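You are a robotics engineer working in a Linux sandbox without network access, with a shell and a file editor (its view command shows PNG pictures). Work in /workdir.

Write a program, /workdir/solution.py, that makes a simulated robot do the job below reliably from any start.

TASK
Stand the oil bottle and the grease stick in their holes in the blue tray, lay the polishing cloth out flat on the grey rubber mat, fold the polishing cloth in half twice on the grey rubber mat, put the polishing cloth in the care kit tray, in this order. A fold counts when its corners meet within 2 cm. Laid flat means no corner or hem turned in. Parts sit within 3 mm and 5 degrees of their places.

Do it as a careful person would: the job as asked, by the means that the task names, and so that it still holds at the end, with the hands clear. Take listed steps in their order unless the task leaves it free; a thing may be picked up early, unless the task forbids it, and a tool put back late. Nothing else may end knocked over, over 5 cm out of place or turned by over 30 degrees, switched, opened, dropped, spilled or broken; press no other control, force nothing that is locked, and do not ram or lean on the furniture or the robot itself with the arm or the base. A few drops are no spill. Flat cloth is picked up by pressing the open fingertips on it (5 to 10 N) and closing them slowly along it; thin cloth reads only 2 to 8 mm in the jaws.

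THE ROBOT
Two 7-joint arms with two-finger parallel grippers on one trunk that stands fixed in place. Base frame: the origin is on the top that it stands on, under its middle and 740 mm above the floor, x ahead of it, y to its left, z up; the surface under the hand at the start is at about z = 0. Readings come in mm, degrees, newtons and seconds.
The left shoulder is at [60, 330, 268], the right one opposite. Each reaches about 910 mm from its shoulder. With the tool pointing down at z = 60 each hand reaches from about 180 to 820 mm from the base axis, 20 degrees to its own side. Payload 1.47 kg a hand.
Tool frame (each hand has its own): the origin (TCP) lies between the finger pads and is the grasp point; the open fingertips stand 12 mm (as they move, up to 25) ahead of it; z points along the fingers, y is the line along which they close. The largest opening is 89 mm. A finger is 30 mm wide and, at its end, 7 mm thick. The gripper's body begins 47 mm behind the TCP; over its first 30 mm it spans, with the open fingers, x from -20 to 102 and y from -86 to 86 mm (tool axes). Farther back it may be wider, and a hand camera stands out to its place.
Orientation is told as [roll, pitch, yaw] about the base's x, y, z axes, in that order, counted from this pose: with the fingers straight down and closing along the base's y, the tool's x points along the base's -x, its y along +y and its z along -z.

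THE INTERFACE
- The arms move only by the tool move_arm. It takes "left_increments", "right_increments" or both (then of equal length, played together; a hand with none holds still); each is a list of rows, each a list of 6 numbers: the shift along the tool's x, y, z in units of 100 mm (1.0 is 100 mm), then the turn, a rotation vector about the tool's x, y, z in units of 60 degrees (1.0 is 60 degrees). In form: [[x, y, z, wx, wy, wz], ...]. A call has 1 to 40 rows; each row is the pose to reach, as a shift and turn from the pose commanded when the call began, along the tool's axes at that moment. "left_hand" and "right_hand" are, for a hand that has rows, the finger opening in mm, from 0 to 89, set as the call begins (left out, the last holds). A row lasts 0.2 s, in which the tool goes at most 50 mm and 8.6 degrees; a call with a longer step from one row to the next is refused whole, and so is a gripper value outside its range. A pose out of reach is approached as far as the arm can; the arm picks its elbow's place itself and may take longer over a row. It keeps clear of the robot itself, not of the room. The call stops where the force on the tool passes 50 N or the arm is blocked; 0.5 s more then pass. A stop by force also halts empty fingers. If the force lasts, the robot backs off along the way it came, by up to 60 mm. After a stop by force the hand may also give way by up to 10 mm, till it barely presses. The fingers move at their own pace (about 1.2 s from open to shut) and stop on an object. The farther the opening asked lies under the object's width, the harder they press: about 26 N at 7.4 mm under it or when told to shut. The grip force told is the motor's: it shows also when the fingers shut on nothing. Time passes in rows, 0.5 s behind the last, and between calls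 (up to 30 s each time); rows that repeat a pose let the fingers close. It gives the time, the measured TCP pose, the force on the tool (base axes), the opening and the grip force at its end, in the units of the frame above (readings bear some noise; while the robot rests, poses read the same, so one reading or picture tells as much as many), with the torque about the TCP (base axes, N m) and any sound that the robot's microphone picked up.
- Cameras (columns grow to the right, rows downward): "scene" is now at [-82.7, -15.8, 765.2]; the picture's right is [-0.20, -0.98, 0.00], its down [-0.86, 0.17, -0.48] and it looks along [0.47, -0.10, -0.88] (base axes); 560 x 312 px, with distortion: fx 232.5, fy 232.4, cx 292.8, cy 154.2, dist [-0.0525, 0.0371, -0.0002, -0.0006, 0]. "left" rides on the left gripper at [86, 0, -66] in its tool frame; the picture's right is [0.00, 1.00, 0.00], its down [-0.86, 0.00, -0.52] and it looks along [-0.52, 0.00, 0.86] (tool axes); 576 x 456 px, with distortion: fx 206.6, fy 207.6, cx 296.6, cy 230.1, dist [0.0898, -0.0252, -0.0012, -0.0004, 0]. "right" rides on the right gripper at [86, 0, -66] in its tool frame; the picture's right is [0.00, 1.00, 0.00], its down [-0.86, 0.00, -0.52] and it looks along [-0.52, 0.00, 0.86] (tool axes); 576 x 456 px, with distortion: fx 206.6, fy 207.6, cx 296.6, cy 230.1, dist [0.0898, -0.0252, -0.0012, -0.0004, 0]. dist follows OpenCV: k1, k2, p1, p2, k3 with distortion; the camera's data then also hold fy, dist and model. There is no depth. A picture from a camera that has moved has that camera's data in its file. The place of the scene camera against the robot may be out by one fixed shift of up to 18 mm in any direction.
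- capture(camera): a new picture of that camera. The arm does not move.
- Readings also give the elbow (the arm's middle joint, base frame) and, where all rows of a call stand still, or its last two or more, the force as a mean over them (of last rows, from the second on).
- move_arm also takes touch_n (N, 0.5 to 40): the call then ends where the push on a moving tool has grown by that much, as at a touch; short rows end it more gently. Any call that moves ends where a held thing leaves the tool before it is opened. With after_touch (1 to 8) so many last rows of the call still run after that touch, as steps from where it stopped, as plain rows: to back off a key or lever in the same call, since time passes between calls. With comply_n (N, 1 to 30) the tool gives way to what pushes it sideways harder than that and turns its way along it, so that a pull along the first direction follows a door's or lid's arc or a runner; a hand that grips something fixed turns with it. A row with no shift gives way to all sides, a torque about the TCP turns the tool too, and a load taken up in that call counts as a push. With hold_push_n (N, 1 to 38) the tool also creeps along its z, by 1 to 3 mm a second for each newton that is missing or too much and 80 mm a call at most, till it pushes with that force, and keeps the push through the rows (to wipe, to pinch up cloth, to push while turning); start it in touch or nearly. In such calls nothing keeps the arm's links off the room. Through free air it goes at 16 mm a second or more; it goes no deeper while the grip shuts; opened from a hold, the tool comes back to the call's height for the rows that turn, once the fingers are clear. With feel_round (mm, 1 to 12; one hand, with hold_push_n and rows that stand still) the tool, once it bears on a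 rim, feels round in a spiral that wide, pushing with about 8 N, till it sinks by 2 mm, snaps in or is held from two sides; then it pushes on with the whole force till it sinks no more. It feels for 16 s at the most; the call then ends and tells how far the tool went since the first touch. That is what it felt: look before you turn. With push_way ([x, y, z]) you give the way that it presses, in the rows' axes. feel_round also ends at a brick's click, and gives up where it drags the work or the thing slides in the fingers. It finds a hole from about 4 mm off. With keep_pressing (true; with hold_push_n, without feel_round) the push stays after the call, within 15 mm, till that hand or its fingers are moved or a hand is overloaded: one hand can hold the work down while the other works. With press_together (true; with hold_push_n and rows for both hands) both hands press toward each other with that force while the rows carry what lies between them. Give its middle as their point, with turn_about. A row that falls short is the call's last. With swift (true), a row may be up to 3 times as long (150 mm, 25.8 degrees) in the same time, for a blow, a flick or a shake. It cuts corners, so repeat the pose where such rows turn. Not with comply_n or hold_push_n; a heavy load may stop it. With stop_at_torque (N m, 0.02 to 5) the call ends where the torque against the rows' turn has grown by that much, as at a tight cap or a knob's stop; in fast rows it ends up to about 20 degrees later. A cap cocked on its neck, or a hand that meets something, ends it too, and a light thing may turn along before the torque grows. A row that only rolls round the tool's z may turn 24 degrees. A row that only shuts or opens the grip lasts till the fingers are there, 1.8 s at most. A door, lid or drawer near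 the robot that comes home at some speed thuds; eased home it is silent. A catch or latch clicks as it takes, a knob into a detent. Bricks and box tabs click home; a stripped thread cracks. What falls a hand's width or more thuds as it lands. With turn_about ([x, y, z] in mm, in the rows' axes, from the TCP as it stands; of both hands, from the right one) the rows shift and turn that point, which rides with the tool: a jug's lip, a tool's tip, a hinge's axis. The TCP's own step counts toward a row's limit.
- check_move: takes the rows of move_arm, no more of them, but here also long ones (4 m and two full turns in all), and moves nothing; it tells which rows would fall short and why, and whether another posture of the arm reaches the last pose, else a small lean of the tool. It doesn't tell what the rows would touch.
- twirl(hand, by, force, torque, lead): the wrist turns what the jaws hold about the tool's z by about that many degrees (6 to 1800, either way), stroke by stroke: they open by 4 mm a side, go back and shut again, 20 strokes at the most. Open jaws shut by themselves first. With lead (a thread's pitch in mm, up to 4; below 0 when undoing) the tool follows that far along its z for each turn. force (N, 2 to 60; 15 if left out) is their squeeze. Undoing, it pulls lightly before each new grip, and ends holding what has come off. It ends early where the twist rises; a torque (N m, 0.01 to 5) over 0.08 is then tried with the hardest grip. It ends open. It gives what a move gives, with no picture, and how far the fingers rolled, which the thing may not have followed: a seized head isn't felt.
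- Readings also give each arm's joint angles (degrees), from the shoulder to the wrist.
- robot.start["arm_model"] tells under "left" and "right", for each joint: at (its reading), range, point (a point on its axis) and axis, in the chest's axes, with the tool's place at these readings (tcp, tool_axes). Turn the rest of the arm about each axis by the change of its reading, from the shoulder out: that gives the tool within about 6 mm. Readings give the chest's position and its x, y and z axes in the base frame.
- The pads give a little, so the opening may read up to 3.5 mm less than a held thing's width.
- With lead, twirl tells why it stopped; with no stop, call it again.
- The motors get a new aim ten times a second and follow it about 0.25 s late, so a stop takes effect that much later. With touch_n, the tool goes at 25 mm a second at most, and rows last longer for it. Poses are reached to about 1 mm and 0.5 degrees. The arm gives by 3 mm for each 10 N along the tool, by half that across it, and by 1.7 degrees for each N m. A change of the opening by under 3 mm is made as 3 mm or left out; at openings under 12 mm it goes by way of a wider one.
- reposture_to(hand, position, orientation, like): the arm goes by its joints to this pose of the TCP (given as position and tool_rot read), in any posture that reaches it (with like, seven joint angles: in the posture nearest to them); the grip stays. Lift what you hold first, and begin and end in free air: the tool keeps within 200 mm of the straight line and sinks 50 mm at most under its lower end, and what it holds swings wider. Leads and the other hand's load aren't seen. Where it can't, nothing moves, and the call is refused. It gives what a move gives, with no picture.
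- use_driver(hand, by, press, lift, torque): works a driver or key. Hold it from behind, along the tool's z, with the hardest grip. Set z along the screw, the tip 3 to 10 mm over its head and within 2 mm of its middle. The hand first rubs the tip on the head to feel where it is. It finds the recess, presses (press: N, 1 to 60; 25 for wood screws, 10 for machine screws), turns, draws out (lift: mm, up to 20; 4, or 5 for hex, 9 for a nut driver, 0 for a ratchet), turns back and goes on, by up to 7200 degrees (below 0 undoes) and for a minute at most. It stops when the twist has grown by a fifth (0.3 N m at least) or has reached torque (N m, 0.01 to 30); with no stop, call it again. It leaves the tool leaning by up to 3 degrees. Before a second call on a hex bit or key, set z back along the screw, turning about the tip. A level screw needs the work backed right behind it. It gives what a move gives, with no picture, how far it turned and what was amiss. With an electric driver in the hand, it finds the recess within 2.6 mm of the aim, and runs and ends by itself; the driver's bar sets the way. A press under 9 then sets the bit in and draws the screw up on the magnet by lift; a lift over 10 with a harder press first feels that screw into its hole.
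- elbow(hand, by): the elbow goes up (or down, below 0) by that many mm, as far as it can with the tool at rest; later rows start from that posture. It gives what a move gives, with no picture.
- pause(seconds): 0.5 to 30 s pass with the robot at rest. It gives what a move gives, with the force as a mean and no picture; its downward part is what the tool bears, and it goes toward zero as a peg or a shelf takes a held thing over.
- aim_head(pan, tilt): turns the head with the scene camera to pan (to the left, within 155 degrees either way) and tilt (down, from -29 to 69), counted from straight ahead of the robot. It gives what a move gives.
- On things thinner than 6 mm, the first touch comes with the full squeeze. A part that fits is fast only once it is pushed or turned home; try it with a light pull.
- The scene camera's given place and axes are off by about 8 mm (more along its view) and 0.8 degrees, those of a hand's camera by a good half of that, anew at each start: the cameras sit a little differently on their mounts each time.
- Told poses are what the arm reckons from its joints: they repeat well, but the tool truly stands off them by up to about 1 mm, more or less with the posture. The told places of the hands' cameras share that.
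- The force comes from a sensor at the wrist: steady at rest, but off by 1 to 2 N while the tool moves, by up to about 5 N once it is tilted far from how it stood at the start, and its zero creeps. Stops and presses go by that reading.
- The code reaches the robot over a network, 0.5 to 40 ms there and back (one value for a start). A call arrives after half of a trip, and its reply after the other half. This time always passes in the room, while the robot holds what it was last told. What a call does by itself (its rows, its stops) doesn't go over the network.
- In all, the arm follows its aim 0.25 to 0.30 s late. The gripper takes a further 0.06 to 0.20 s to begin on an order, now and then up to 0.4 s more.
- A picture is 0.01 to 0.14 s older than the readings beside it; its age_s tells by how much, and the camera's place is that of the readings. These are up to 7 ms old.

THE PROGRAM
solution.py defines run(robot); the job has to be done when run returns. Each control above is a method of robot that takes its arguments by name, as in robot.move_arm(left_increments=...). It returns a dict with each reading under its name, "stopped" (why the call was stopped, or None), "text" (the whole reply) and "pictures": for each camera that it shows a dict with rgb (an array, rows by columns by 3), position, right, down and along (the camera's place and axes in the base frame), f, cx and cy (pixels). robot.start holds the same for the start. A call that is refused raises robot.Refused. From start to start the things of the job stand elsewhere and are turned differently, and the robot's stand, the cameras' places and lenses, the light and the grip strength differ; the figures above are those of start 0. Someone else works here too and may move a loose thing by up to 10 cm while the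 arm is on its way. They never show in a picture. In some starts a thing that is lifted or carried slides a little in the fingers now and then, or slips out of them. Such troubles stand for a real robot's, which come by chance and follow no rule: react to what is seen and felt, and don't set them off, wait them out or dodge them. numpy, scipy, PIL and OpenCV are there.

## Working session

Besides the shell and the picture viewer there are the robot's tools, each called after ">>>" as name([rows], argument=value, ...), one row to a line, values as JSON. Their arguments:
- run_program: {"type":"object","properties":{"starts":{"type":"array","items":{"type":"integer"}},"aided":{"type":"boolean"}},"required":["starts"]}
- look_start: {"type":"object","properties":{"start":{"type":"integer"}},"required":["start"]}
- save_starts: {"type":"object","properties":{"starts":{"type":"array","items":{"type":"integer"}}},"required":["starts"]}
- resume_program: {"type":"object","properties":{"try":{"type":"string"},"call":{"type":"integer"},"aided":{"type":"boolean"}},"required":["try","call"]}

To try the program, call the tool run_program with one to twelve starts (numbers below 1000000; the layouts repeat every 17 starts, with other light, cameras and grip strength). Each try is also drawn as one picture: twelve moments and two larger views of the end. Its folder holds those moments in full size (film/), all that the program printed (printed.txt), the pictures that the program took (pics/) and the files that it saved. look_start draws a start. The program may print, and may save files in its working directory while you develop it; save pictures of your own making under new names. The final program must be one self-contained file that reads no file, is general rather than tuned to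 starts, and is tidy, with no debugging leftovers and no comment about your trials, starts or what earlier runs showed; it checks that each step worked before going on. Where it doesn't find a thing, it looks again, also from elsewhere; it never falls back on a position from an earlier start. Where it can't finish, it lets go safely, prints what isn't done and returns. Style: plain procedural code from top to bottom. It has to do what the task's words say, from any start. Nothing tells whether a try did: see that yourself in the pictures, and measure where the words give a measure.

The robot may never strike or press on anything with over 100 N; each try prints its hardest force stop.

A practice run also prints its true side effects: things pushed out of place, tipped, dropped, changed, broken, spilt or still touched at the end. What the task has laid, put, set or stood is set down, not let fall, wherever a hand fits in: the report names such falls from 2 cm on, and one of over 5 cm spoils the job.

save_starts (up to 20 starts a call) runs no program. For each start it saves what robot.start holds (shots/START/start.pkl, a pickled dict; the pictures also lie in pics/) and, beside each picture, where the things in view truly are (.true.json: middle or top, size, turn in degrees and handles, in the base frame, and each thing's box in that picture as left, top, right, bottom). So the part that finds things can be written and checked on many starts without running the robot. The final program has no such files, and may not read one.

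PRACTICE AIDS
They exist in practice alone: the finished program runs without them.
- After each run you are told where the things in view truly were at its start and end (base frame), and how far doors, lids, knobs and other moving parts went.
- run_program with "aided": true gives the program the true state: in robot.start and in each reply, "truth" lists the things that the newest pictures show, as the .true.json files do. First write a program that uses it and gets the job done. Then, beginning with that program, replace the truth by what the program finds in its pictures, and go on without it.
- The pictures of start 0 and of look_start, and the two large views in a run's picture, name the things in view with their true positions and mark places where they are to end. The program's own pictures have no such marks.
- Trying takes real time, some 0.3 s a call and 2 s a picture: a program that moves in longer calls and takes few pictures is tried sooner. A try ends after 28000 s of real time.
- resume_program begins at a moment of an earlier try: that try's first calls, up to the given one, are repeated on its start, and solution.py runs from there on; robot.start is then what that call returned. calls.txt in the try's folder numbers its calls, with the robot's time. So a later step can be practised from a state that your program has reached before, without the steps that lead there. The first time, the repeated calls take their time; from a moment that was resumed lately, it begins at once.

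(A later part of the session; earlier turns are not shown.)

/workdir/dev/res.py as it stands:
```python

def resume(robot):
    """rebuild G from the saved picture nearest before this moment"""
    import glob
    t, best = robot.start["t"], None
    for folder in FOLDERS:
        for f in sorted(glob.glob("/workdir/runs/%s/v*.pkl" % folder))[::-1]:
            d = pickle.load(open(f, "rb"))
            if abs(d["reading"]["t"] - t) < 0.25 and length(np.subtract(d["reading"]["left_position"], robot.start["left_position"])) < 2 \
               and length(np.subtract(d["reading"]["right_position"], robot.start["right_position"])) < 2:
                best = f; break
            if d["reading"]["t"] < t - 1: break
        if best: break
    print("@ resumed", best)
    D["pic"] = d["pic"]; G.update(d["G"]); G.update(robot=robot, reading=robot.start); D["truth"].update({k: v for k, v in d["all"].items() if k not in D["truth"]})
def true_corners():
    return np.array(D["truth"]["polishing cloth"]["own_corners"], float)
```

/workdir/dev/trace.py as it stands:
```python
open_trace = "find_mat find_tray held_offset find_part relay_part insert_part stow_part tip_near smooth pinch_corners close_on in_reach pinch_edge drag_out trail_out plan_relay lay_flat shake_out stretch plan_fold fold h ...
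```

```bash
cd /workdir; cat src/p3_cloth.py
```

```text
# ---------------------------------------------------------------- pinching and carrying cloth

def fingertips(hand):
    p, R = pose_of(hand)
    return p + TIP * R[:, 2]


def yaw_now(hand):
    return yaw_and_lean(hand, *pose_of(hand))[0]


def tips_ahead(gap):
    return np.interp(gap, (0, 25, 40, 55, 70, 89), (24.6, 25.3, 24.4, 22.1, 18.8, 12.3))


def load_of(hand):
    """The force in N and the torque in N mm on a hand, in its tool's axes."""
    return np.array([reading(hand, "contact_force"), np.multiply(reading(hand, "torque"), 1000)]) @ pose_of(hand)[1]


def evening_roll(hand):
    """The roll that makes the two fingertips of a pressing hand bear alike. One that bears little slides over cloth."""
    force, torque = load_of(hand) - G["unloaded"][hand]
    gap = reading(hand, "finger_gap")
    moment = torque[0] + tips_ahead(gap) * force[1]
    return moment * (0.0012 + 0.8 / (gap / 2 + 3.5) ** 2)


def work_pressed(paths, gap=None, most=0.3):
    """Go on pressing, and take each hand from the first of its poses through the others."""
    rolls = {hand: turn((np.clip(evening_roll(hand), -most, most), 0, 0)) for hand in paths}
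    play({hand: [(p, R @ rolls[hand]) for p, R in poses[1:]] for hand, poses in paths.items()}, gap,
         {hand: poses[0] for hand, poses in paths.items()}, hold_push_n=PUSH)


def press_on(hands):
    """From just above the cloth, press on it with both fingertips of each hand."""
    G["unloaded"] = {hand: load_of(hand) for hand in hands}
    for _ in range(3):
        stay(hands, 6, hold_push_n=PUSH)
        if min(G["unloaded"][hand][0, 2] - load_of(hand)[0, 2] for hand in hands) > PUSH / 2:
            break
    else:
        raise RuntimeError("the fingertips met nothing to press on")
    for _ in range(3):
        if max(abs(evening_roll(hand)) for hand in hands) < 0.25:
            break
        work_pressed({hand: [pose_of(hand)] * 3 for hand in hands}, most=0.8)


def jaws_pose(hand, grip, depth, gap, z, stack=0):
    """Fingers astride an edge, with their tips at height z and the inner one a depth inside it, whatever the gap.

    The outer finger is held lower by the stack under the inner one, unless it still has the mat's edge to climb.
    """
    edge, inward, yaw = grip
    climbs = ground_height(edge + (depth - gap - 3) * inward) < ground_height(edge + depth * inward)
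    tilt = leaning(inward, np.degrees(np.arctan2(-1 if climbs else stack, max(gap, 12) + 7)))
    pitched = (tool(yaw) @ turn((0, pitch, 0)) for pitch in sorted(range(-32, 33, 4), key=abs))
    R = tilt @ min(pitched, key=lambda R: overreach(hand, at(edge + depth / 2 * inward, MAT_Z + TIP), R, 10))
    return at(edge + (depth - max(gap, 3) / 2) * inward, z) - tips_ahead(gap) * R[:, 2], R


def press_and_slide(grips, stances, above, stack=0):
    """Come down on the cloth, and work the fingers through stances: each the inner one's depth, and the gap."""
    move({hand: [jaws_pose(hand, grip, *stances[0], ground_height(grip[0] + stances[0][0] * grip[1]) + above + rise, stack)
                 for rise in (45, 16, 0)] for hand, grip in grips.items()}, step=25, rest=2)
    press_on(grips)
    for before, after in itertools.pairwise(np.array(stances, float)):
        work_pressed({hand: [jaws_pose(hand, grip, *stance, 0, stack) for stance in (before, (before + after) / 2, after)]
                      for hand, grip in grips.items()}, after[1])


def take_up(hands):
    """Lift what has been pinched a little. The arms spring back from pressing, and longer moves are true again."""
    G["holding"].update(dict.fromkeys(hands, 1.0))
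    move({hand: [shifted(hand, 14 * UP)] for hand in hands}, rest=1)


def hover_for_pinch(grips):
    travel({hand: jaws_pose(hand, grip, *PINCH[0], 90) for hand, grip in grips.items()}, grip=PINCH[0][1], rest=1, exact=False)


def close_on(grips, picture_of, above, stack=LAYER, stances=PINCH):
    """Pinch the cloth at each hand's (edge, inward, yaw), if the pictures show its edge there."""
    for hand, (edge, inward, _) in grips.items():
        inside, outside = colour(picture_of[hand], "yellow", at(edge + np.outer((34, -25), inward), MAT_Z))
        if inside < 0.5 or outside > 0.5:
            raise RuntimeError("the cloth is no longer where it was")
    press_and_slide(grips, stances, above, stack)
    G["inward"].update({hand: bearing(inward) - yaw for hand, (_, inward, yaw) in grips.items()})
    take_up(grips)


def pinch_corners(grips):
    """Take a corner with each hand, after a close look at it."""
    hover_for_pinch(grips)
    pictures = {hand: capture(hand) for hand in grips}
    for hand, (corner, inward, yaw) in grips.items():
        seen = tip_near(pictures[hand], corner, inward, 25)
        grips[hand] = (corner if seen is None else seen, inward, yaw)
    close_on(grips, pictures, 8)


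def smooth(grips):
    """Press the outer finger on the cloth just inside its edge, and draw it outward."""
    travel({hand: jaws_pose(hand, grip, *SMOOTH[0], 58) for hand, grip in grips.items()}, grip=SMOOTH[0][1], rest=1, exact=False)
    press_and_slide(grips, SMOOTH, 10)
    move({hand: [shifted(hand, 60 * UP)] for hand in grips})


def grip_now(hand):
    """The edge that a hand holds, as it will lie when it is flat again."""
    inward = way(yaw_now(hand) + G["inward"][hand])
    return fingertips(hand)[:2] - (PINCH[-1][0] - 1.5) * inward, inward, yaw_now(hand)


def set_free(hands):
    """Let the held corners spring open, and smooth them down."""
    grips = {hand: grip_now(hand) for hand in hands}
    release(hands, 45)
    smooth(grips)


def poses_along(hand, tips, yaws):
    """Poses for the fingertips' way on from where they are; the wrist stops short of its travel's ends."""
    turns = [wrist_turn(hand, p, yaw) for p, yaw in zip([fingertips(hand), *tips], [yaw_now(hand), *yaws])]
    turns = np.clip(np.unwrap(turns, period=360)[1:], 10, 350)
    return [tip_pose(hand, tip, azimuth(hand, tip) + SIDE[hand] * turned) for tip, turned in zip(tips, turns)]


def way_along(profile, origin, body):
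    return [at(origin + s * body, MAT_Z + z) for s, z in profile]


def hem_between(left, right):
    """A line between the hands: its middle, the bearing that it faces and its width."""
    return (left + right) / 2, wrap(bearing(left - right) - 90), length((left - right)[:2])


def hem_ends(hand, middles, facings, width):
    return [middle + at(SIDE[hand] * width / 2 * way(facing + 90), 0) for middle, facing in zip(middles, facings)]


def hem_cost(middles, facing, width):
    """How awkward it is to carry a hem through these places; the arms must not come to cross."""
    ends = {hand: hem_ends(hand, middles, [facing] * len(middles), width) for hand in HANDS}
    cost = (facing / 15) ** 2 + 3 * max(abs(facing) - 60, 0)
    for hand in HANDS:
        strains = [strain(hand, tip) for tip in ends[hand]]
        cost += max(strains) + strains[-1] + 2 * max(10 - beyond_tray(ends[hand]).min(), 0)
    return cost


def carry_hem(middles, facing=None, width=None, step=30, **options):
    """Carry what both hands hold through these places. It turns and widens on the way to the first."""
    start, facing_now, width_now = hem_between(*map(fingertips, HANDS))
    turned = 0 if facing is None else wrap(facing - facing_now)
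    shares = np.linspace(0, 1, int(abs(turned) / 15) + 2)[1:]
    middles = [start + share * (middles[0] - start) for share in shares] + list(middles[1:])
    turns = turned * np.r_[shares, np.ones(len(middles) - len(shares))]
    ends = {hand: hem_ends(hand, middles, facing_now + turns, width or width_now) for hand in HANDS}
    return move({hand: poses_along(hand, ends[hand], yaw_now(hand) + turns) for hand in HANDS}, step=step, **options)


def plan_hem(ends, slant, middles, facing):
    """The cost and the grips of taking a hem by its corners and carrying it through these places.

    The cloth's body lies to the left of the way from the first end to the second.
    """
    body = way(bearing(ends[1] - ends[0]) + 90)
    corners = dict(zip(HANDS, sorted(ends, key=lambda end: -end[1])))
    middle, facing_now, width = hem_between(*corners.values())
    width -= 80 * way(slant)[1]
    cost = hem_cost([at(middle + 30 * body, MAT_Z)], facing_now, width) + abs(facing - facing_now) / 10
    grips = {}
    for hand, corner in corners.items():
        outward = SIDE[hand] * way(facing_now + 90)
        inward, yaw = way(slant) @ [body, -outward], bearing(way(slant) @ [-outward, -body])
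        tips = [at(corner + 30 * inward, MAT_Z), *hem_ends(hand, middles, [facing] * len(middles), width)]
        yaws = yaw + np.r_[0, np.full(len(middles), facing - facing_now)]
        # The cameras go on the outside where they can; between hands that are close they have no room.
        costs = [yaw_cost(hand, tips, yaws), yaw_cost(hand, tips, yaws + 180) + 20 + 5 * max(250 - width, 0)]
        grips[hand] = (corner, inward, yaw + 180 * np.argmin(costs))
        pitch = np.degrees(length(jaws_pose(hand, grips[hand], *PINCH[0], MAT_Z)[1][:2, 2]))
        cost += min(costs) + strain(hand, tips[0]) + 4 * pitch
    return cost + hem_cost(middles, facing, width), grips


def side_of(ends):
    """Whether the cloth's body lies ahead of this hem (1) or behind it (-1)."""
    return 1 if ends[0][1] > ends[1][1] else -1


def lift_hem(body, slack):
    """Peel the cloth off the table, rising toward its body so as not to drag it."""
    middle, _, width = hem_between(*map(fingertips, HANDS))
    carry_hem(way_along([(20, 45), (50, 130), (110, 320)], middle[:2], body), width=max(width - slack, min(width, APART)), step=40)


def stretch():
    """Draw the hands apart, in front of the robot, until the cloth between them is taut. Gives their distance."""
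    middle = at(np.mean([G["shoulder"][hand] for hand in HANDS], 0)[:2] + (340, 0), 340)
    carry_hem([middle], 0, rest=2)
    if not carry_hem([middle], 0, 470, step=5, touch_n=3):
        raise RuntimeError("the cloth did not come taut")
    check_hold()
    return hem_between(*map(fingertips, HANDS))[2] - 8


def square_hands(side, width):
    """Turn each hand to suit a corner of the hem that they hold, with the cloth's body on this side of it."""
    carry_hem([hem_between(*map(fingertips, HANDS))[0]], width=width - 12)
    move({hand: poses_along(hand, [fingertips(hand)], [bearing((side, -SIDE[hand])) - G["inward"][hand]]) for hand in HANDS})


# ---------------------------------------------------------------- laying the cloth out flat

def off_table(points):
    spots = at(points, 0)
    table = colour(G["survey"], "green", spots) + colour(G["survey"], "yellow", spots) > 0.5
    return np.where(table | (beyond_mat(points) < 0), 0, 60) + np.maximum(70 - beyond_tray(points), 0)


def pinch_edge(picture, outline):
    """Take the cloth by its edge, best a hand's width along a hem from a flat corner. Gives the hand that has it."""
    inward, unlikely = inward_of(outline, 20), np.full(len(outline), 40.0)
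    for tip, sign, run in itertools.product(tips_of(picture, outline), (1, -1), range(80, 130)):
        k = (tip["index"] + sign * run) % len(outline)
        unlikely[k] = min(unlikely[k], tip["fault"] + 3 * max(run - length(outline[k] - tip["place"]), 0) + abs(run - 105) / 5)
    unlikely += np.abs(bends(outline)) / 5 + G["dice"].uniform(0, 6, len(outline))

    def grip(hand, k, slant):
        closing = way(bearing(inward[k]) + slant)
        return outline[k], closing, best_yaw(hand, [at(outline[k], 0)], [bearing(closing) + 90])

    def cost(choice):
        hand, k, _ = choice
        tip = at(outline[k] + 30 * inward[k], MAT_Z)
        return (unlikely[k] + 1.5 * strain(hand, tip) + yaw_cost(hand, [tip], [grip(*choice)[2]])
                + off_table(outline[[k]] - 15 * inward[k])[0] / 2 - 4 * SIDE[hand])
    hand, k, slant = min(itertools.product(HANDS, range(0, len(outline), 10), (-28, 28)), key=cost)
    grips = {hand: grip(hand, k, slant)}
    hover_for_pinch(grips)
    close_on(grips, {hand: capture(hand)}, 20)
    return hand


def pinch_top(outline):
    """Take only the top layer of folded cloth, off its middle. Gives the hand that has it."""
    box = box_of(outline)
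    spot = box.mean(0) + G["dice"].choice((-1, 1), 2) * (0.22, 0.1) @ (box[1:3] - box[:2])
    hand, along = min(HANDS, key=lambda hand: strain(hand, at(spot, MAT_Z))), bearing(box[1] - box[0])
    grips = {hand: (spot - 15 * way(along), way(along), 0, best_yaw(hand, [at(spot, 0)], [along]) - along)}
    travel({hand: ridge_pose(grips[hand], RIDGE_GAPS[0], 70)}, grip=RIDGE_GAPS[0])
    press_down(grips, RIDGE_GAPS[0], 20)
    close_ridge(grips)
    take_up(grips)
    return hand


def drag_out(hand):
    """Let the cloth hang from one hand and trail it out, so that a corner comes to lie at its far end."""
    def cost(choice):
        end, body = choice[0], way(SIDE[hand] * choice[1])
        tails = end + np.outer((0, 250, 350, 450), body)
        return (sum(strain(hand, tip) for tip in way_along(DRAG[::3], end, body)) + off_table(tails).sum()
                + sum(strain(OTHER[hand], at(tail, MAT_Z)) for tail in tails[1:])
                + abs(choice[1] + 90) / 5 + length(tails[2] - G["mat"][0]) / 20)
    end, angle = min(itertools.product(grid(G["mat"][0], 240, 40).reshape(-1, 2), range(-135, -44, 15)), key=cost)
    body = way(SIDE[hand] * angle)
    tips = [at(fingertips(hand), 300)] + way_along(DRAG, end, body)
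    move({hand: [tip_pose(hand, tips[0], yaw_now(hand))]
          + [tip_pose(hand, tip, azimuth(hand, tip) + SIDE[hand] * 150) for tip in tips[1:]]}, step=35)
    return end + 300 * body


def pinch_tip(hand, near, score):
    """Look at the cloth about a place, and take the tip that scores best among those clear of the other hand."""
    picture, outline = look_at_cloth(hand, near, 240)
    tips = [] if outline is None else tips_of(picture, outline)
    tips = [tip for tip in tips if length(tip["place"] + 30 * tip["inward"] - fingertips(OTHER[hand])[:2]) > APART - 25]
    if not tips:
        raise RuntimeError("no free corner of the cloth was seen")
    best = max(tips, key=lambda tip: score(tip["place"]) - min(tip["fault"], 30))
    corner, inward = best["place"], best["inward"]
    pinch_corners({hand: (corner, inward, best_yaw(hand, [at(corner + 30 * inward, 0)], [bearing(inward) + 90]))})
    return inward


def trail_out(width):
    """Lay what hangs between the hands toward the robot, with its lowest tip on the mat."""
    def cost(choice):
        end, facing = choice
        lowest = end + np.outer((200, 310), way(facing))
        return (hem_cost(way_along(TRAIL[::3], end, way(facing)), facing, width)
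                + off_table(lowest).sum() + np.clip(beyond_mat(lowest) + 40, 0, 60).sum() / 3
                + sum(strain(hand, at(lowest[1], MAT_Z)) for hand in HANDS))
    end, facing = min(itertools.product(grid(G["mat"][0], 240, 40).reshape(-1, 2), range(-60, 61, 20)), key=cost)
    carry_hem(way_along(TRAIL, end, way(facing)), facing, width)
    return end, way(facing)


def plan_lay(side):
    """The cost, way and facing of the best lay on the mat, with the body ahead of the hem (1) or behind it (-1)."""
    middle, angle = G["mat"]
    plans = []
    for facing, shift, lay in itertools.product(wrap(angle + np.arange(0, 360, 90)), (-25, 0, 25), LAYS):
        end = middle + shift * way(angle) - side * (CLOTH / 2 - 25) * way(facing)
        middles = way_along(lay, end, side * way(facing))
        plans.append((hem_cost(middles[::3], facing, 290) + abs(shift) / 6 - lay[0][0] / 4, middles, facing))
    return min(plans, key=lambda plan: plan[0])


def lay_flat(side, width):
    _, middles, facing = plan_lay(side)
    carry_hem(middles[:1], facing, width, rest=3)
    carry_hem(middles[1:], facing, width)
    G["cloth"] = G["mat"][0]
    set_free(HANDS)


def shake_out(picture, outline):
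    """From any heap, get to two neighbouring corners: what hangs lowest is a corner."""
    folded = 0.8 * area(box_of(outline)) < area(outline) < 0.62 * CLOTH ** 2 and beyond_mat(outline).max() < 30
    older = pinch_top(outline) if folded else pinch_edge(picture, outline)
    G["cloth"] = None
    tail = drag_out(older)
    pinch_tip(OTHER[older], tail, lambda tip: length(tip - fingertips(older)[:2]))
    lift_hem(np.zeros(2), 30)
    width = stretch()
    for _ in range(3):
        end, body = trail_out(width)
        kept = fingertips(OTHER[older])[:2]
        release([older], 50)
        inward = pinch_tip(older, end + 170 * body, lambda tip: (tip - end) @ body - max(270 - length(tip - kept), 0))
        facing = hem_between(*map(fingertips, HANDS))[1]
        side = np.sign(inward @ way(facing))
        lift_hem(side * way(facing), 30)
        width = stretch()
        if 240 < width < 320:
            square_hands(side, width)
            return lay_flat(side, stretch())
        older = OTHER[older]
    trail_out(width)
    release(HANDS, 50)


def plan_relay(picture, outline):
    """The grips and the side of the best hem that lies whole and flat, or None."""
    plans = []
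    for a, b in itertools.permutations(tips_of(picture, outline), 2):
        ends = np.array([a["place"], b["place"]])
        edge = np.roll(outline, -a["index"], 0)[:(b["index"] - a["index"]) % len(outline)]
        crooked = np.abs(local(edge, ends[0], bearing(ends[1] - ends[0]))[:, 1]).max()
        short = abs(length(ends[1] - ends[0]) - CLOTH)
        if short < 35 and crooked < 25 and max(a["fault"], b["fault"]) < 22:
            side = side_of(ends)
            _, middles, facing = plan_lay(side)
            cost, grips = plan_hem(ends, 45, middles[::3], facing)
            plans.append((cost / 4 + short + crooked + a["fault"] + b["fault"], grips, side))
    return min(plans, key=lambda plan: plan[0])[1:] if plans else None


def corners_of(picture, outline):
    """The four tips at the corners of the cloth's box, or None."""
    tips = tips_of(picture, outline)
    found = [min(tips, key=lambda tip: length(tip["place"] - corner), default=None) for corner in box_of(outline)]
    whole = tips and all(length(tip["place"] - corner) < 40 for tip, corner in zip(found, box_of(outline)))
    return found if whole else None


def sides_of(corners):
    return length(np.roll(corners, -1, 0) - corners)


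def flat_report(picture, outline):
    tips = corners_of(picture, outline)
    if tips is None:
        return None
    corners = np.array([tip["place"] for tip in tips])
    return area(outline) / CLOTH ** 2, sides_of(corners), np.array([tip["fault"] for tip in tips]), beyond_mat(outline).max()


def lies_flat(picture, outline):
    report = flat_report(picture, outline)
    return report is not None and report[0] > 0.96 and report[1].min() > 315 and report[2].max() < 15 and report[3] < 3


def smooth_corners(tips):
    """Smooth out the corners that are a little bent."""
    for tip in tips:
        hand, spot = nearer_hand(tip["place"]), at(tip["place"], MAT_Z)
        if tip["fault"] > 10 and strain(hand, spot) < 25:
            smooth({hand: (tip["place"], tip["inward"], best_yaw(hand, [spot], [bearing(tip["inward"]) + 90]))})


def lay_again(grips, side):
    pinch_corners(grips)
    lift_hem(side * way(hem_between(*map(fingertips, HANDS))[1]), 5)
    lay_flat(side, stretch())


def flatten():
    picture, outline = find_cloth()
    for _ in range(8):
        if area(outline) > 0.9 * CLOTH ** 2 and not lies_flat(picture, outline):
            smooth_corners(corners_of(picture, outline) or [])
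            picture, outline = find_cloth()
        if lies_flat(picture, outline):
            G["folds"] = 0
            return
        plan = area(outline) > 0.6 * CLOTH ** 2 and plan_relay(picture, outline)
        if plan:
            lay_again(*plan)
        else:
            shake_out(picture, outline)
        picture, outline = find_cloth()
    raise RuntimeError("the cloth would not lie flat")
```

```bash
cd /workdir; cat src/p4_fold.py src/p5_run.py; cat dev/x4.py; cat dev/sum.py
```

```text
# ---------------------------------------------------------------- lifting the cloth by a fold line
# The fingers pinch up a ridge at each end of the line. Both halves then hang from it and are trailed down together.

def ridge_pose(grip, gap, z):
    """Fingers astride a fold line, with the outer edges of their tips at its end. A pitch lifts the inner edges."""
    end, inward, pitch, flip = grip
    tilt = leaning(inward, pitch)
    R = tilt @ tool(bearing(inward) + flip)
    return at(end, z + 30 * max(-way(pitch)[1], 0)) + 15 * tilt @ at(inward, 0) - tips_ahead(gap) * R[:, 2], R


def stations_of(middle, turned, end, body, roll):
    """The places and turns of a held fold line's middle, from the pinch to the end of the lay."""
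    places = way_along(FOLD_LAY, end, body)
    places[-1][2] -= 0.3 * roll
    top = at(middle, places[0][2])
    turns = [leaning(body, share * roll) @ turn(share * turned * UP) for share in (0.33, 0.67, 1)]
    return ([(at(middle, MAT_Z), np.eye(3)), (top, np.eye(3))]
            + [(top + share * (places[0] - top), T) for share, T in zip((0.33, 0.67), turns)]
            + [(place, turns[-1]) for place in places])


def course_of(pose, stations):
    return [(place + T @ (pose[0] - stations[0][0]), T @ pose[1]) for place, T in stations]


def course_cost(hand, course):
    """How far poses are out of reach, or too near the last joint's ends or what the hand must not touch."""
    tips = [p + TIP * R[:, 2] for p, R in course]
    yaws = [bearing(-R[:, 0]) for _, R in course]
    return 3 * max(overreach(hand, *pose, 20) for pose in course) + max(nearness(hand, tip) for tip in tips) + yaw_cost(hand, tips, yaws)


def arms_crowding(poses):
    """By how much one hand's wrist comes too near the other arm, seen from above."""
    wrists = {hand: (p - 247 * R[:, 2])[:2] for hand, (p, R) in poses.items()}
    arms = {hand: np.linspace(G["shoulder"][hand][:2], wrists[hand], 12) for hand in HANDS}
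    return max(190 - min(length(arms[hand] - wrists[OTHER[hand]]).min() for hand in HANDS), 0)


def pitches_for(inward, loose):
    """The pitches that suit a fold line's end: on one layer, at loose hems, or on the crease of a fold."""
    return (0, -14, 14) if loose is None else (20,) if inward @ loose < 0 else (8,)


def ridge_grips(ends, loose, stations=None):
    """The cost, grips and courses of the best way to pinch a fold line's ends and take it through these stations.

    Where the cloth is folded already, loose points from its crease to its hems.
    """
    grips, courses, total = {}, {}, 0
    for hand, end in ends.items():
        options, inward = [], unit(ends[OTHER[hand]] - end)
        for pitch, flip in itertools.product(pitches_for(inward, loose), FLIPS[1 if loose is None else 2]):
            pose = ridge_pose((end, inward, pitch, flip), 0, MAT_Z)
            course = course_of(pose, stations) if stations else [pose]
            options.append((course_cost(hand, course) + abs(pitch) + flip / 10, (end, inward, pitch, flip), course))
        cost, grips[hand], courses[hand] = min(options, key=lambda option: option[0])
        total += cost
    return total + max(arms_crowding(dict(zip(courses, poses))) for poses in zip(*courses.values())), grips, courses


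def sequel_cost(layers, middle, body):
    """How badly it suits the next step that a fold lies at middle, with its hems toward body."""
    if layers == 2:
        return abs(wrap(bearing(body) - bearing(-way_into_bay()))) / 3
    return min(ridge_grips({hand: middle + a * SIDE[hand] * CLOTH / 4 * body for hand in HANDS}, body)[0] for a in (-1, 1))


def plan_fold(lines, layers):
    """The best grips on one of these fold lines, and the stations of a lay that leaves the cloth well on the mat."""
    loose = None if layers == 1 else G["body"]
    choices = [dict(zip(HANDS, ends)) for line in lines for ends in (line, line[::-1])]
    choices = sorted(choices, key=lambda ends: ridge_grips(ends, loose)[0])[:len(lines)]
    middles = G["mat"][0] + grid((0, 0), 70, 70).reshape(-1, 2) @ [way(G["mat"][1]), way(G["mat"][1] + 90)]
    plans = []
    for facing, side, middle in itertools.product(range(-90, 91, 15), (1, -1), middles):
        body, across = side * way(facing), way(facing + 90)
        margin = -beyond_mat([middle + (a * body + b * across * 2 / layers) * CLOTH / 4 for a in (-1, 1) for b in (-1, 1)]).max()
        cost = 2 * max(25 - margin, 0) + length(middle - G["mat"][0]) / 20 + sequel_cost(layers, middle, body)
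        for ends, roll in itertools.product(choices * int(margin > 4), ROLLS[layers]):
            centre, facing_now, _ = hem_between(*ends.values())
            stations = stations_of(centre, wrap(facing - facing_now), middle - (CLOTH / 4 - 25) * body, body, roll)
            awkward, grips, courses = ridge_grips(ends, loose, stations)
            awkward += 3 * max(30 - beyond_tray([stations[4][0][:2] + a * across * CLOTH / 2 / layers for a in (-1, 1)]).min(), 0)
            plans.append((cost + awkward + abs(wrap(facing - facing_now)) / 10 - roll, courses, grips, stations, middle, body))
    plans.sort(key=lambda plan: plan[0])
    return next((plan for plan in plans[:25] if in_reach(plan[1])), plans[0])[2:]


def hover_over(grips, gap):
    """Bring the hands over their grips from outside, so that they cannot meet on the way."""
    travel({hand: ridge_pose((grip[0] - 40 * grip[1], *grip[1:]), gap, 110) for hand, grip in grips.items()}, grip=gap, exact=False)
    move({hand: [ridge_pose(grip, gap, 42)] for hand, grip in grips.items()}, rest=1)


def hem_ahead(hand, grip, gap):
    """How far inward from a grip the cloth begins, on the worse of the two fingers' sides."""
    end, inward = grip[:2]
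    steps = np.arange(-30, 30, 0.25)
    asides = np.outer((-1, 1), (gap / 2 - 7, gap / 2 + 14))[..., None, None] * way(bearing(inward) + 90)
    yellow = colour(capture(hand), "yellow", at(end + steps[:, None] * inward + asides, MAT_Z + LAYER)) > 0.5
    if yellow[..., 0].any() or not yellow.any(-1).all():
        raise RuntimeError("the cloth is no longer where it was")
    return steps[yellow.argmax(-1)].mean(1).max()


def slid(grip, by, pitch=None):
    end, inward, own_pitch, flip = grip
    return end + by * inward, inward, own_pitch if pitch is None else pitch, flip


def press_down(grips, gap, above=10):
    move({hand: [ridge_pose(grip, gap, above + rise) for rise in (12, 0)] for hand, grip in grips.items()}, step=15, rest=2)
    press_on(grips)


def shift_pressed(grips, goals, gaps, shares):
    """While the fingers press on the cloth, take them from one set of grips and one gap to another."""
    paths = {}
    for hand, grip in grips.items():
        by, pitch = (goals[hand][0] - grip[0]) @ grip[1], goals[hand][2] - grip[2]
        paths[hand] = [ridge_pose(slid(grip, share * by, grip[2] + share * pitch), gaps[0] + share * (gaps[1] - gaps[0]), 0)
                       for share in (0, *shares)]
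    work_pressed(paths, gaps[1] if gaps[1] != gaps[0] else None)
    return goals


def close_ridge(grips):
    for gaps in itertools.pairwise(RIDGE_GAPS):
        shift_pressed(grips, grips, gaps, (0.5, 1))


def bare_lower_hem(grips, hand, gap):
    """Draw the upper hem back with flat fingertips, and rock them over onto the hem below.

    Fingers that close on the upper layer alone only drag it over the lower one.
    """
    pitch = grips[hand][2]
    grips = {**grips, hand: slid(grips[hand], hem_ahead(hand, grips[hand], gap) - 6, 0)}
    press_down(grips, gap)
    grips = shift_pressed(grips, {**grips, hand: slid(grips[hand], 10)}, (gap, gap), (0.3, 0.6, 1, 1))
    more = hem_ahead(hand, grips[hand], gap) + 3
    if more > 14:
        raise RuntimeError("the hems do not lie together")
    grips = shift_pressed(grips, {**grips, hand: slid(grips[hand], more)}, (gap, gap), (0.5, 1))
    return shift_pressed(grips, {**grips, hand: slid(grips[hand], 0, pitch)}, (gap, gap), (0.3, 0.6, 1, 1, 1))


def lay_down(grips, stations):
    """Take the pinched fold line, a little slack, through a lay's stations. Let it go and draw the fingers out."""
    courses = {hand: course_of((pose_of(hand)[0] + at(grip[1], 0), ridge_pose(grip, 0, 0)[1]), stations) for hand, grip in grips.items()}
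    take_up(grips)
    move({hand: course[1:5] for hand, course in courses.items()}, step=30, rest=2)
    move({hand: course[5:] for hand, course in courses.items()}, step=25, rest=1)
    release(grips, 36)
    move({hand: [shifted(hand, -50 * pose_of(hand)[1][:, 2])] for hand in grips})


def lying_as(size):
    """The box round the cloth, and its outline. It has to lie on the mat as a rectangle of this size."""
    _, outline = find_cloth()
    box = box_of(outline)
    wrong = np.sort(sides_of(box)) - np.repeat(size, 2)
    if np.abs(wrong).max() > 18 or area(outline) < 0.88 * area(box):
        G["folds"] = None
        raise RuntimeError("the cloth does not lie as it should")
    return box, outline


def edge_middle(box, outline, direction):
    """The middle of the cloth's side that faces a direction, and the way inward from it."""
    middles = (box + np.roll(box, -1, 0)) / 2
    middle = middles[np.argmax(middles @ direction)]
    inward = unit(box.mean(0) - middle)
    depth, aside = local(outline, middle, bearing(inward)).T
    return middle + np.median(depth[(np.abs(aside) < 35) & (depth < 50)]) * inward, inward


def fold(layers):
    """Fold the cloth in half, from one layer or from two."""
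    box, outline = lying_as((CLOTH / layers, CLOTH))
    directions = [unit(box[1] - box[0]), unit(box[2] - box[1])] if layers == 1 else [G["body"]]
    lines = [[edge_middle(box, outline, a * direction)[0] for a in (1, -1)] for direction in directions]
    grips, stations, middle, body = plan_fold(lines, layers)
    hover_over(grips, RIDGE_GAPS[0])
    if layers == 1:
        grips = {hand: slid(grip, hem_ahead(hand, grip, RIDGE_GAPS[0]) + 7) for hand, grip in grips.items()}
        press_down(grips, RIDGE_GAPS[0])
    else:
        loose = max(HANDS, key=lambda hand: grips[hand][0] @ G["body"])
        grips = bare_lower_hem({**grips, OTHER[loose]: slid(grips[OTHER[loose]], 9)}, loose, RIDGE_GAPS[0])
    G["folds"] = None
    close_ridge(grips)
    lay_down(grips, stations)
    G["cloth"], G["body"], G["folds"] = middle, body, layers


# ---------------------------------------------------------------- putting the cloth in the tray

def bay_middle():
    return G["tray"][0] + BAY_OFFSET * way(G["tray"][1])


def way_into_bay():
    """The direction from the mat into the bay, square to one of its low walls."""
    return max((way(G["tray"][1] + angle) for angle in (90, 180, 270)), key=lambda entry: entry @ (bay_middle() - G["mat"][0]))


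def draw_into_bay(edge, inward):
    """Take the folded cloth by the middle of its last fold, and draw it low over the tray's wall."""
    entry = way_into_bay()
    tips = [at(edge + 20 * inward, 40), *way_along(INTO_BAY, bay_middle() + 56 * entry, -entry)]
    turns = np.r_[0, np.full(len(INTO_BAY), wrap(bearing(-entry) - bearing(inward)))]
    grips = {"left": (edge, inward, best_yaw("left", tips, bearing(inward) + 90 + turns))}
    hover_for_pinch(grips)
    close_on(grips, {"left": capture("left")}, 16, 4 * LAYER, PINCH_FOLDED)
    G["body"] = unit(inward - entry)
    move({"left": poses_along("left", tips, yaw_now("left") + turns)}, step=20, rest=1)
    release(["left"], 45)
    move({"left": [shifted("left", 70 * UP)]})
    G["cloth"], G["body"] = bay_middle(), -entry


def stow_cloth():
    for _ in range(3):
        find_tray()
        box, outline = lying_as((CLOTH / 2, CLOTH / 2))
        if np.abs(local(outline, bay_middle(), G["tray"][1])).max() < BAY / 2:
            return
        draw_into_bay(*edge_middle(box, outline, -G["body"]))
    raise RuntimeError("the cloth did not come to lie in the tray")


# ---------------------------------------------------------------- the job

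def begin(robot):
    cameras = HANDS + ("scene",)
    G.update({"robot": robot, "reading": robot.start, "holding": {}, "stowed": {}, "tray": None, "hole end": None,
              "cloth": None, "inward": {}, "folds": None, "dice": np.random.default_rng(0),
              "mount": {c: np.zeros(6) for c in cameras}, "gain": {c: np.ones(3) for c in cameras},
              "shoulder": {h: np.add(robot.start["chest position"], robot.start["arm_model"][h]["point"][1]) for h in HANDS}})


def see_to_cloth():
    """Go on from as many folds as the cloth is known to have."""
    if G["folds"] is None:
        flatten()
    if G["folds"] == 0:
        fold(1)
    if G["folds"] == 1:
        fold(2)
    stow_cloth()


def worked(tries, step, *arguments):
    for _ in range(tries):
        try:
            step(*arguments)
            return True
        except RuntimeError as trouble:
            print("Trouble:", trouble)
            let_go()
    return False


def run(robot):
    begin(robot)
    steps = [("finding the mat", 3, find_mat), *(("standing the %s in its hole" % name, 6, stow_part, name) for name in PARTS),
             ("flattening, folding and stowing the cloth", 8, see_to_cloth)]
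    for k, (_, *step) in enumerate(steps):
        if not worked(*step):
            print("Not done:", "; ".join(step[0] for step in steps[k:]))
            break
    worked(2, travel, {})
LIMIT = 700
def pairs():
    c = true_corners(); return "pairs " + " ".join("%.0f" % v for v in sorted(length(c[i] - c[j]) for i in range(4) for j in range(i))[:6])
def offs(c, body):
    c = c[np.argsort(c[:, 2])]; l = local(c, c[0, :2], bearing(body))
    return " ".join("(%3.0f %3.0f z%2.0f)" % (*p, z) for p, z in zip(l, c[:, 2])) + " max %.0f" % max(length(a - b) for a in c for b in c)
def groups():
    c = true_corners()
    if G["folds"] == 2: return [c]
    c = c[np.argsort(c[:, :2] @ way(bearing(G["body"]) + 90))]; return [c[:2], c[2:]]
def peek():
    for c in groups():
        corner = c[:, :2].mean(0); mid = np.array(D["truth"]["polishing cloth"]["centre"][:2]); across = way(bearing(G["body"]) + 90)
        inward = unit(-G["body"] + np.sign((mid - corner) @ across) * across); tip = at(corner - 10 * inward, 50 if beyond_tray(corner) > 60 else 70)
        hand = min(HANDS, key=lambda h: strain(h, tip) + yaw_cost(h, [tip], [bearing(inward)]))
        if strain(hand, tip) + yaw_cost(hand, [tip], [bearing(inward)]) < 30:
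            travel({hand: tip_pose(hand, tip, bearing(inward))}, grip=89, exact=False); capture(hand)
def _after(name, text, then=None):
    f = globals()[name]
    def _w(*a, **k):
        if G["reading"]["t"] > LIMIT and name in ("shake_out", "lay_again"): raise SystemError("time")
        out = f(*a, **k)
        print(text(*a), "t%.0f" % G["reading"]["t"], _cloth())
        if then: then()
        return out
    globals()[name] = _w
_after("shake_out", lambda *a: "# shaken")
_after("lay_again", lambda *a: "# relaid")
_after("lies_flat", lambda p, o: "# FLAT? " + _fmt(flat_report(p, o)))
_after("flatten", lambda: "# FLAT sides %s z %s" % (sides_of(true_corners()).round(), true_corners()[:, 2]))
_after("fold", lambda n: "# FOLD%d " % n + " | ".join(offs(c, G["body"]) for c in groups()), peek)
_after("draw_into_bay", lambda *a: "# DRAWN " + offs(true_corners(), G["body"]))
_after("stow_cloth", lambda: "# STOWED")
# sum.py run [starts] -> the story of each start
import sys,glob,re
for f in sorted(glob.glob('/workdir/runs/%s_start*/log.txt'%sys.argv[1]),key=lambda f:int(re.findall(r'start(\d+)',f)[0])):
    s=re.findall(r'start(\d+)',f)[0]
    if len(sys.argv)>2 and s not in sys.argv[2:]: continue
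    out=[]
    for l in open(f):
        l=l.rstrip()
        if l.startswith('# FLAT?'): continue
        if l.startswith(('# shaken','# relaid')): out.append('%s%s'%(l[2],re.findall(r'open \d(\.\d+)',l)[0] if ' open 1' not in l else '1.0'))
        elif l.startswith('#'): out.append('\n   '+re.sub(r' +',' ',re.sub(r' C \[\[.*?\]\]','',l[2:])))
        elif l.startswith(('Trouble','Not done','While','CRASH','@')): out.append('[%s]'%l.replace('Trouble: the ','')[:70])
    print('==',s,' '.join(out))
```

```bash
cd /workdir; python3 dev/sum.py 082 | cut -c1-420; cat dev/build.sh; ls dev
```

```text
== 0 [left hand lost its hold] s.83 r.97 
   FLAT sides [332. 337. 331. 315.] z [ 4. 4. 4. 20.] t416 top 20 open 0.98 
   FOLD1 ( 0 0 z 4) ( 7 -4 z 5) max 9 | ( 0 0 z 4) ( 2 -9 z20) max 18 t446 top 20 open 0.52 
   FOLD2 ( 0 0 z 5) ( 10 -1 z 6) ( 12 16 z 8) ( -6 18 z22) max 29 t506 top 26 open 0.27 
   DRAWN ( 0 0 z 6) ( 11 4 z 6) ( 12 21 z 8) (-16 17 z24) max 35 t554 top 26 open 0.28 
   STOWED t559 top 26 open 0.28
== 1 s.50 s.83 r.98 
   FLAT sides [328. 325. 329. 330.] z [ 4. 4. 15. 9.] t516 top 15 open 0.98 
   FOLD1 ( 0 0 z 5) ( -2 -13 z 7) max 13 | ( 0 0 z20) ( 13 5 z33) max 19 t545 top 33 open 0.51 [cloth does not lie as it should] s.99 
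   FLAT sides [326. 327. 334. 327.] z [ 4. 4. 13. 10.] t676 top 13 open 0.99 
   FOLD1 ( 0 0 z 6) ( 39 -5 z 8) max 39 | ( 0 0 z 7) (-10 -3 z20) max 16 t711 top 20 open 0.51 
   FOLD2 ( 0 0 z 4) ( -6 42 z 8) ( 5 8 z12) ( -3 27 z24) max 43 t766 top 39 open 0.26 
   DRAWN ( 0 0 z 5) ( 1 33 z 9) ( 1 10 z18) (-20 18 z20) max 33 t814 top 44 open 0.28 
   STOWED t818 top 44 open 0.28
== 2 [Trouble: no free corner of the cloth was seen] s.76 r1.0 
   FLAT sides [330. 335. 334. 331.] z [14. 4. 14. 4.] t512 top 14 open 1.00 
   FOLD1 ( 0 0 z 5) ( 42 -37 z18) max 58 | ( 0 0 z 4) ( 4 0 z 4) max 4 t540 top 24 open 0.51 
   FOLD2 ( 0 0 z 4) ( -4 13 z 4) (-13 44 z 6) ( 5 16 z16) max 46 t593 top 27 open 0.27 
   DRAWN ( 0 0 z 5) (-11 11 z 5) (-25 42 z 7) (-13 15 z14) max 50 t643 top 30 open 0.27 
   STOWED t647 top 30 open 0.27
== 3 [oil bottle has slid in the fingers] [left hand lost its hold] s.69 [arm was stopped: stopped in row 27 (left hand): the force on the tool ] [right hand fell short of its aim] [arm was stopped: stopped in row 29 (right hand): the arm was blocked (] [arm was stopped: stopped in row 29 (right hand): the force on the tool] [arm was stopped: stopped in row 29 (right hand): the force on the tool] [left hand fell shor
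== 4 [cloth is no longer where it was] [left hand fell short of its aim] [right hand fell short of its aim] [Trouble: no free corner of the cloth was seen] [left hand fell short of its aim] [left hand fell short of its aim] [left hand fell short of its aim] [left hand fell short of its aim] [Not done: flattening, folding and stowing the cloth]
== 5 [right hand lost its hold] [left hand lost its hold] [hole for the grease stick was not seen] [left hand lost its hold] [grease stick was not found] [grease stick was not found] [grease stick was not found] [grease stick was not found] [Not done: standing the grease stick in its hole; flattening, folding a]
== 6 s.90 r.98 
   FLAT sides [331. 329. 335. 328.] z [12. 4. 5. 9.] t385 top 20 open 0.98 
   FOLD1 ( 0 0 z 4) ( 4 2 z 5) max 4 | ( 0 0 z 4) ( 6 2 z10) max 8 t413 top 18 open 0.51 
   FOLD2 ( 0 0 z 4) ( 48 53 z 4) ( 67 117 z 4) ( 11 9 z 8) max 135 t472 top 40 open 0.32 [cloth does not lie as it should] [Trouble: no free corner of the cloth was seen] [Trouble: no free corner of the cloth was seen] s.98 [@ out of time]
== 7 s.92 r.98 
   FLAT sides [335. 330. 324. 338.] z [ 7. 4. 14. 4.] t362 top 15 open 0.98 
   FOLD1 ( 0 0 z11) ( 2 -3 z17) max 7 | ( 0 0 z 4) (-14 8 z 4) max 16 t405 top 21 open 0.51 
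   FOLD2 ( 0 0 z 4) (-12 9 z 4) (-28 2 z 5) ( -7 7 z 8) max 28 t462 top 33 open 0.25 
   DRAWN ( 0 0 z 5) (-32 -2 z 5) ( -6 9 z 5) ( -5 6 z 8) max 32 t513 top 37 open 0.24 [arm was stopped: stopped in row 6 (left hand): the force on the tool p] 
   STOWED t548 top 27 open 0.25
== 8 s.38 s.77 r.87 [right hand lost its hold] r.96 r.96 [@ out of time]
== 9 [cloth is no longer where it was] [right hand fell short of its aim] [right hand lost its hold] s.98 [left hand lost its hold] r1.0 r1.0 
   FLAT sides [333. 331. 330. 325.] z [ 4. 4. 10. 12.] t731 top 13 open 1.00 
   FOLD1 ( 0 0 z 9) ( 10 -6 z11) max 11 | ( 0 0 z 4) ( -2 2 z 4) max 3 t767 top 16 open 0.51 
   FOLD2 ( 0 0 z 4) ( 18 -1 z 4) ( 14 -101 z12) ( 13 -105 z12) max 106 t830 top 54 open 0.30 [cloth does not lie as it should] [@ out of time]
== 10 s1.0 
   FLAT sides [333. 332. 333. 331.] z [ 9. 4. 4. 15.] t325 top 15 open 1.00 
   FOLD1 ( 0 0 z 6) ( 7 11 z10) max 14 | ( 0 0 z 4) ( -3 -12 z18) max 19 t362 top 26 open 0.52 
   FOLD2 ( 0 0 z 4) ( 1 7 z 4) ( 1 29 z 5) ( -5 18 z23) max 29 t419 top 35 open 0.25 
   DRAWN ( 0 0 z 5) ( -1 -7 z 7) ( -2 18 z 7) (-24 3 z22) max 30 t471 top 33 open 0.26 
   STOWED t474 top 33 open 0.26
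== 11 [arm was stopped: stopped in row 2 (right hand): the force on the tool ] [cloth is no longer where it was] [cloth is no longer where it was] [cloth is no longer where it was] [cloth is no longer where it was] [cloth is no longer where it was] [cloth is no longer where it was] [cloth is no longer where it was] [Not done: flattening, folding and stowing the cloth]
#!/bin/bash
# build.sh [extra.py]  -> dev solution with hooks
cd /workdir
cat src/p[0-9]*.py dev/trace.py dev/res.py $(for f in "$@"; do echo dev/$f; done) dev/hooks.py > solution.py
python3 -m py_compile solution.py && wc -l solution.py
an1.py
an2.py
base0.py
build.sh
crop.py
e1.py
e10.py
e11.py
e12.py
e13.py
e14.py
e15.py
e16.py
e17.py
e18.py
e19.py
e2.py
e20.py
e21.py
e22.py
e3.py
e4.py
e5.py
e6.py
e7.py
e8.py
e9.py
ed.py
hooks.py
klib.py
load.py
m1.py
m2.py
m3.py
m4.py
mlib.py
mock.py
mont.py
n1.py
n2.py
n3.py
n4.py
nlib.py
o1.py
olib.py
res.py
sum.py
trace.py
tv.py
tv2.py
vis0.py
x1.py
x2.py
x3.py
x4.py
y1.py
y2.py
y3.py
ylib.py
z1.py
z2.py
z3.py
z4.py
zoom.py
```

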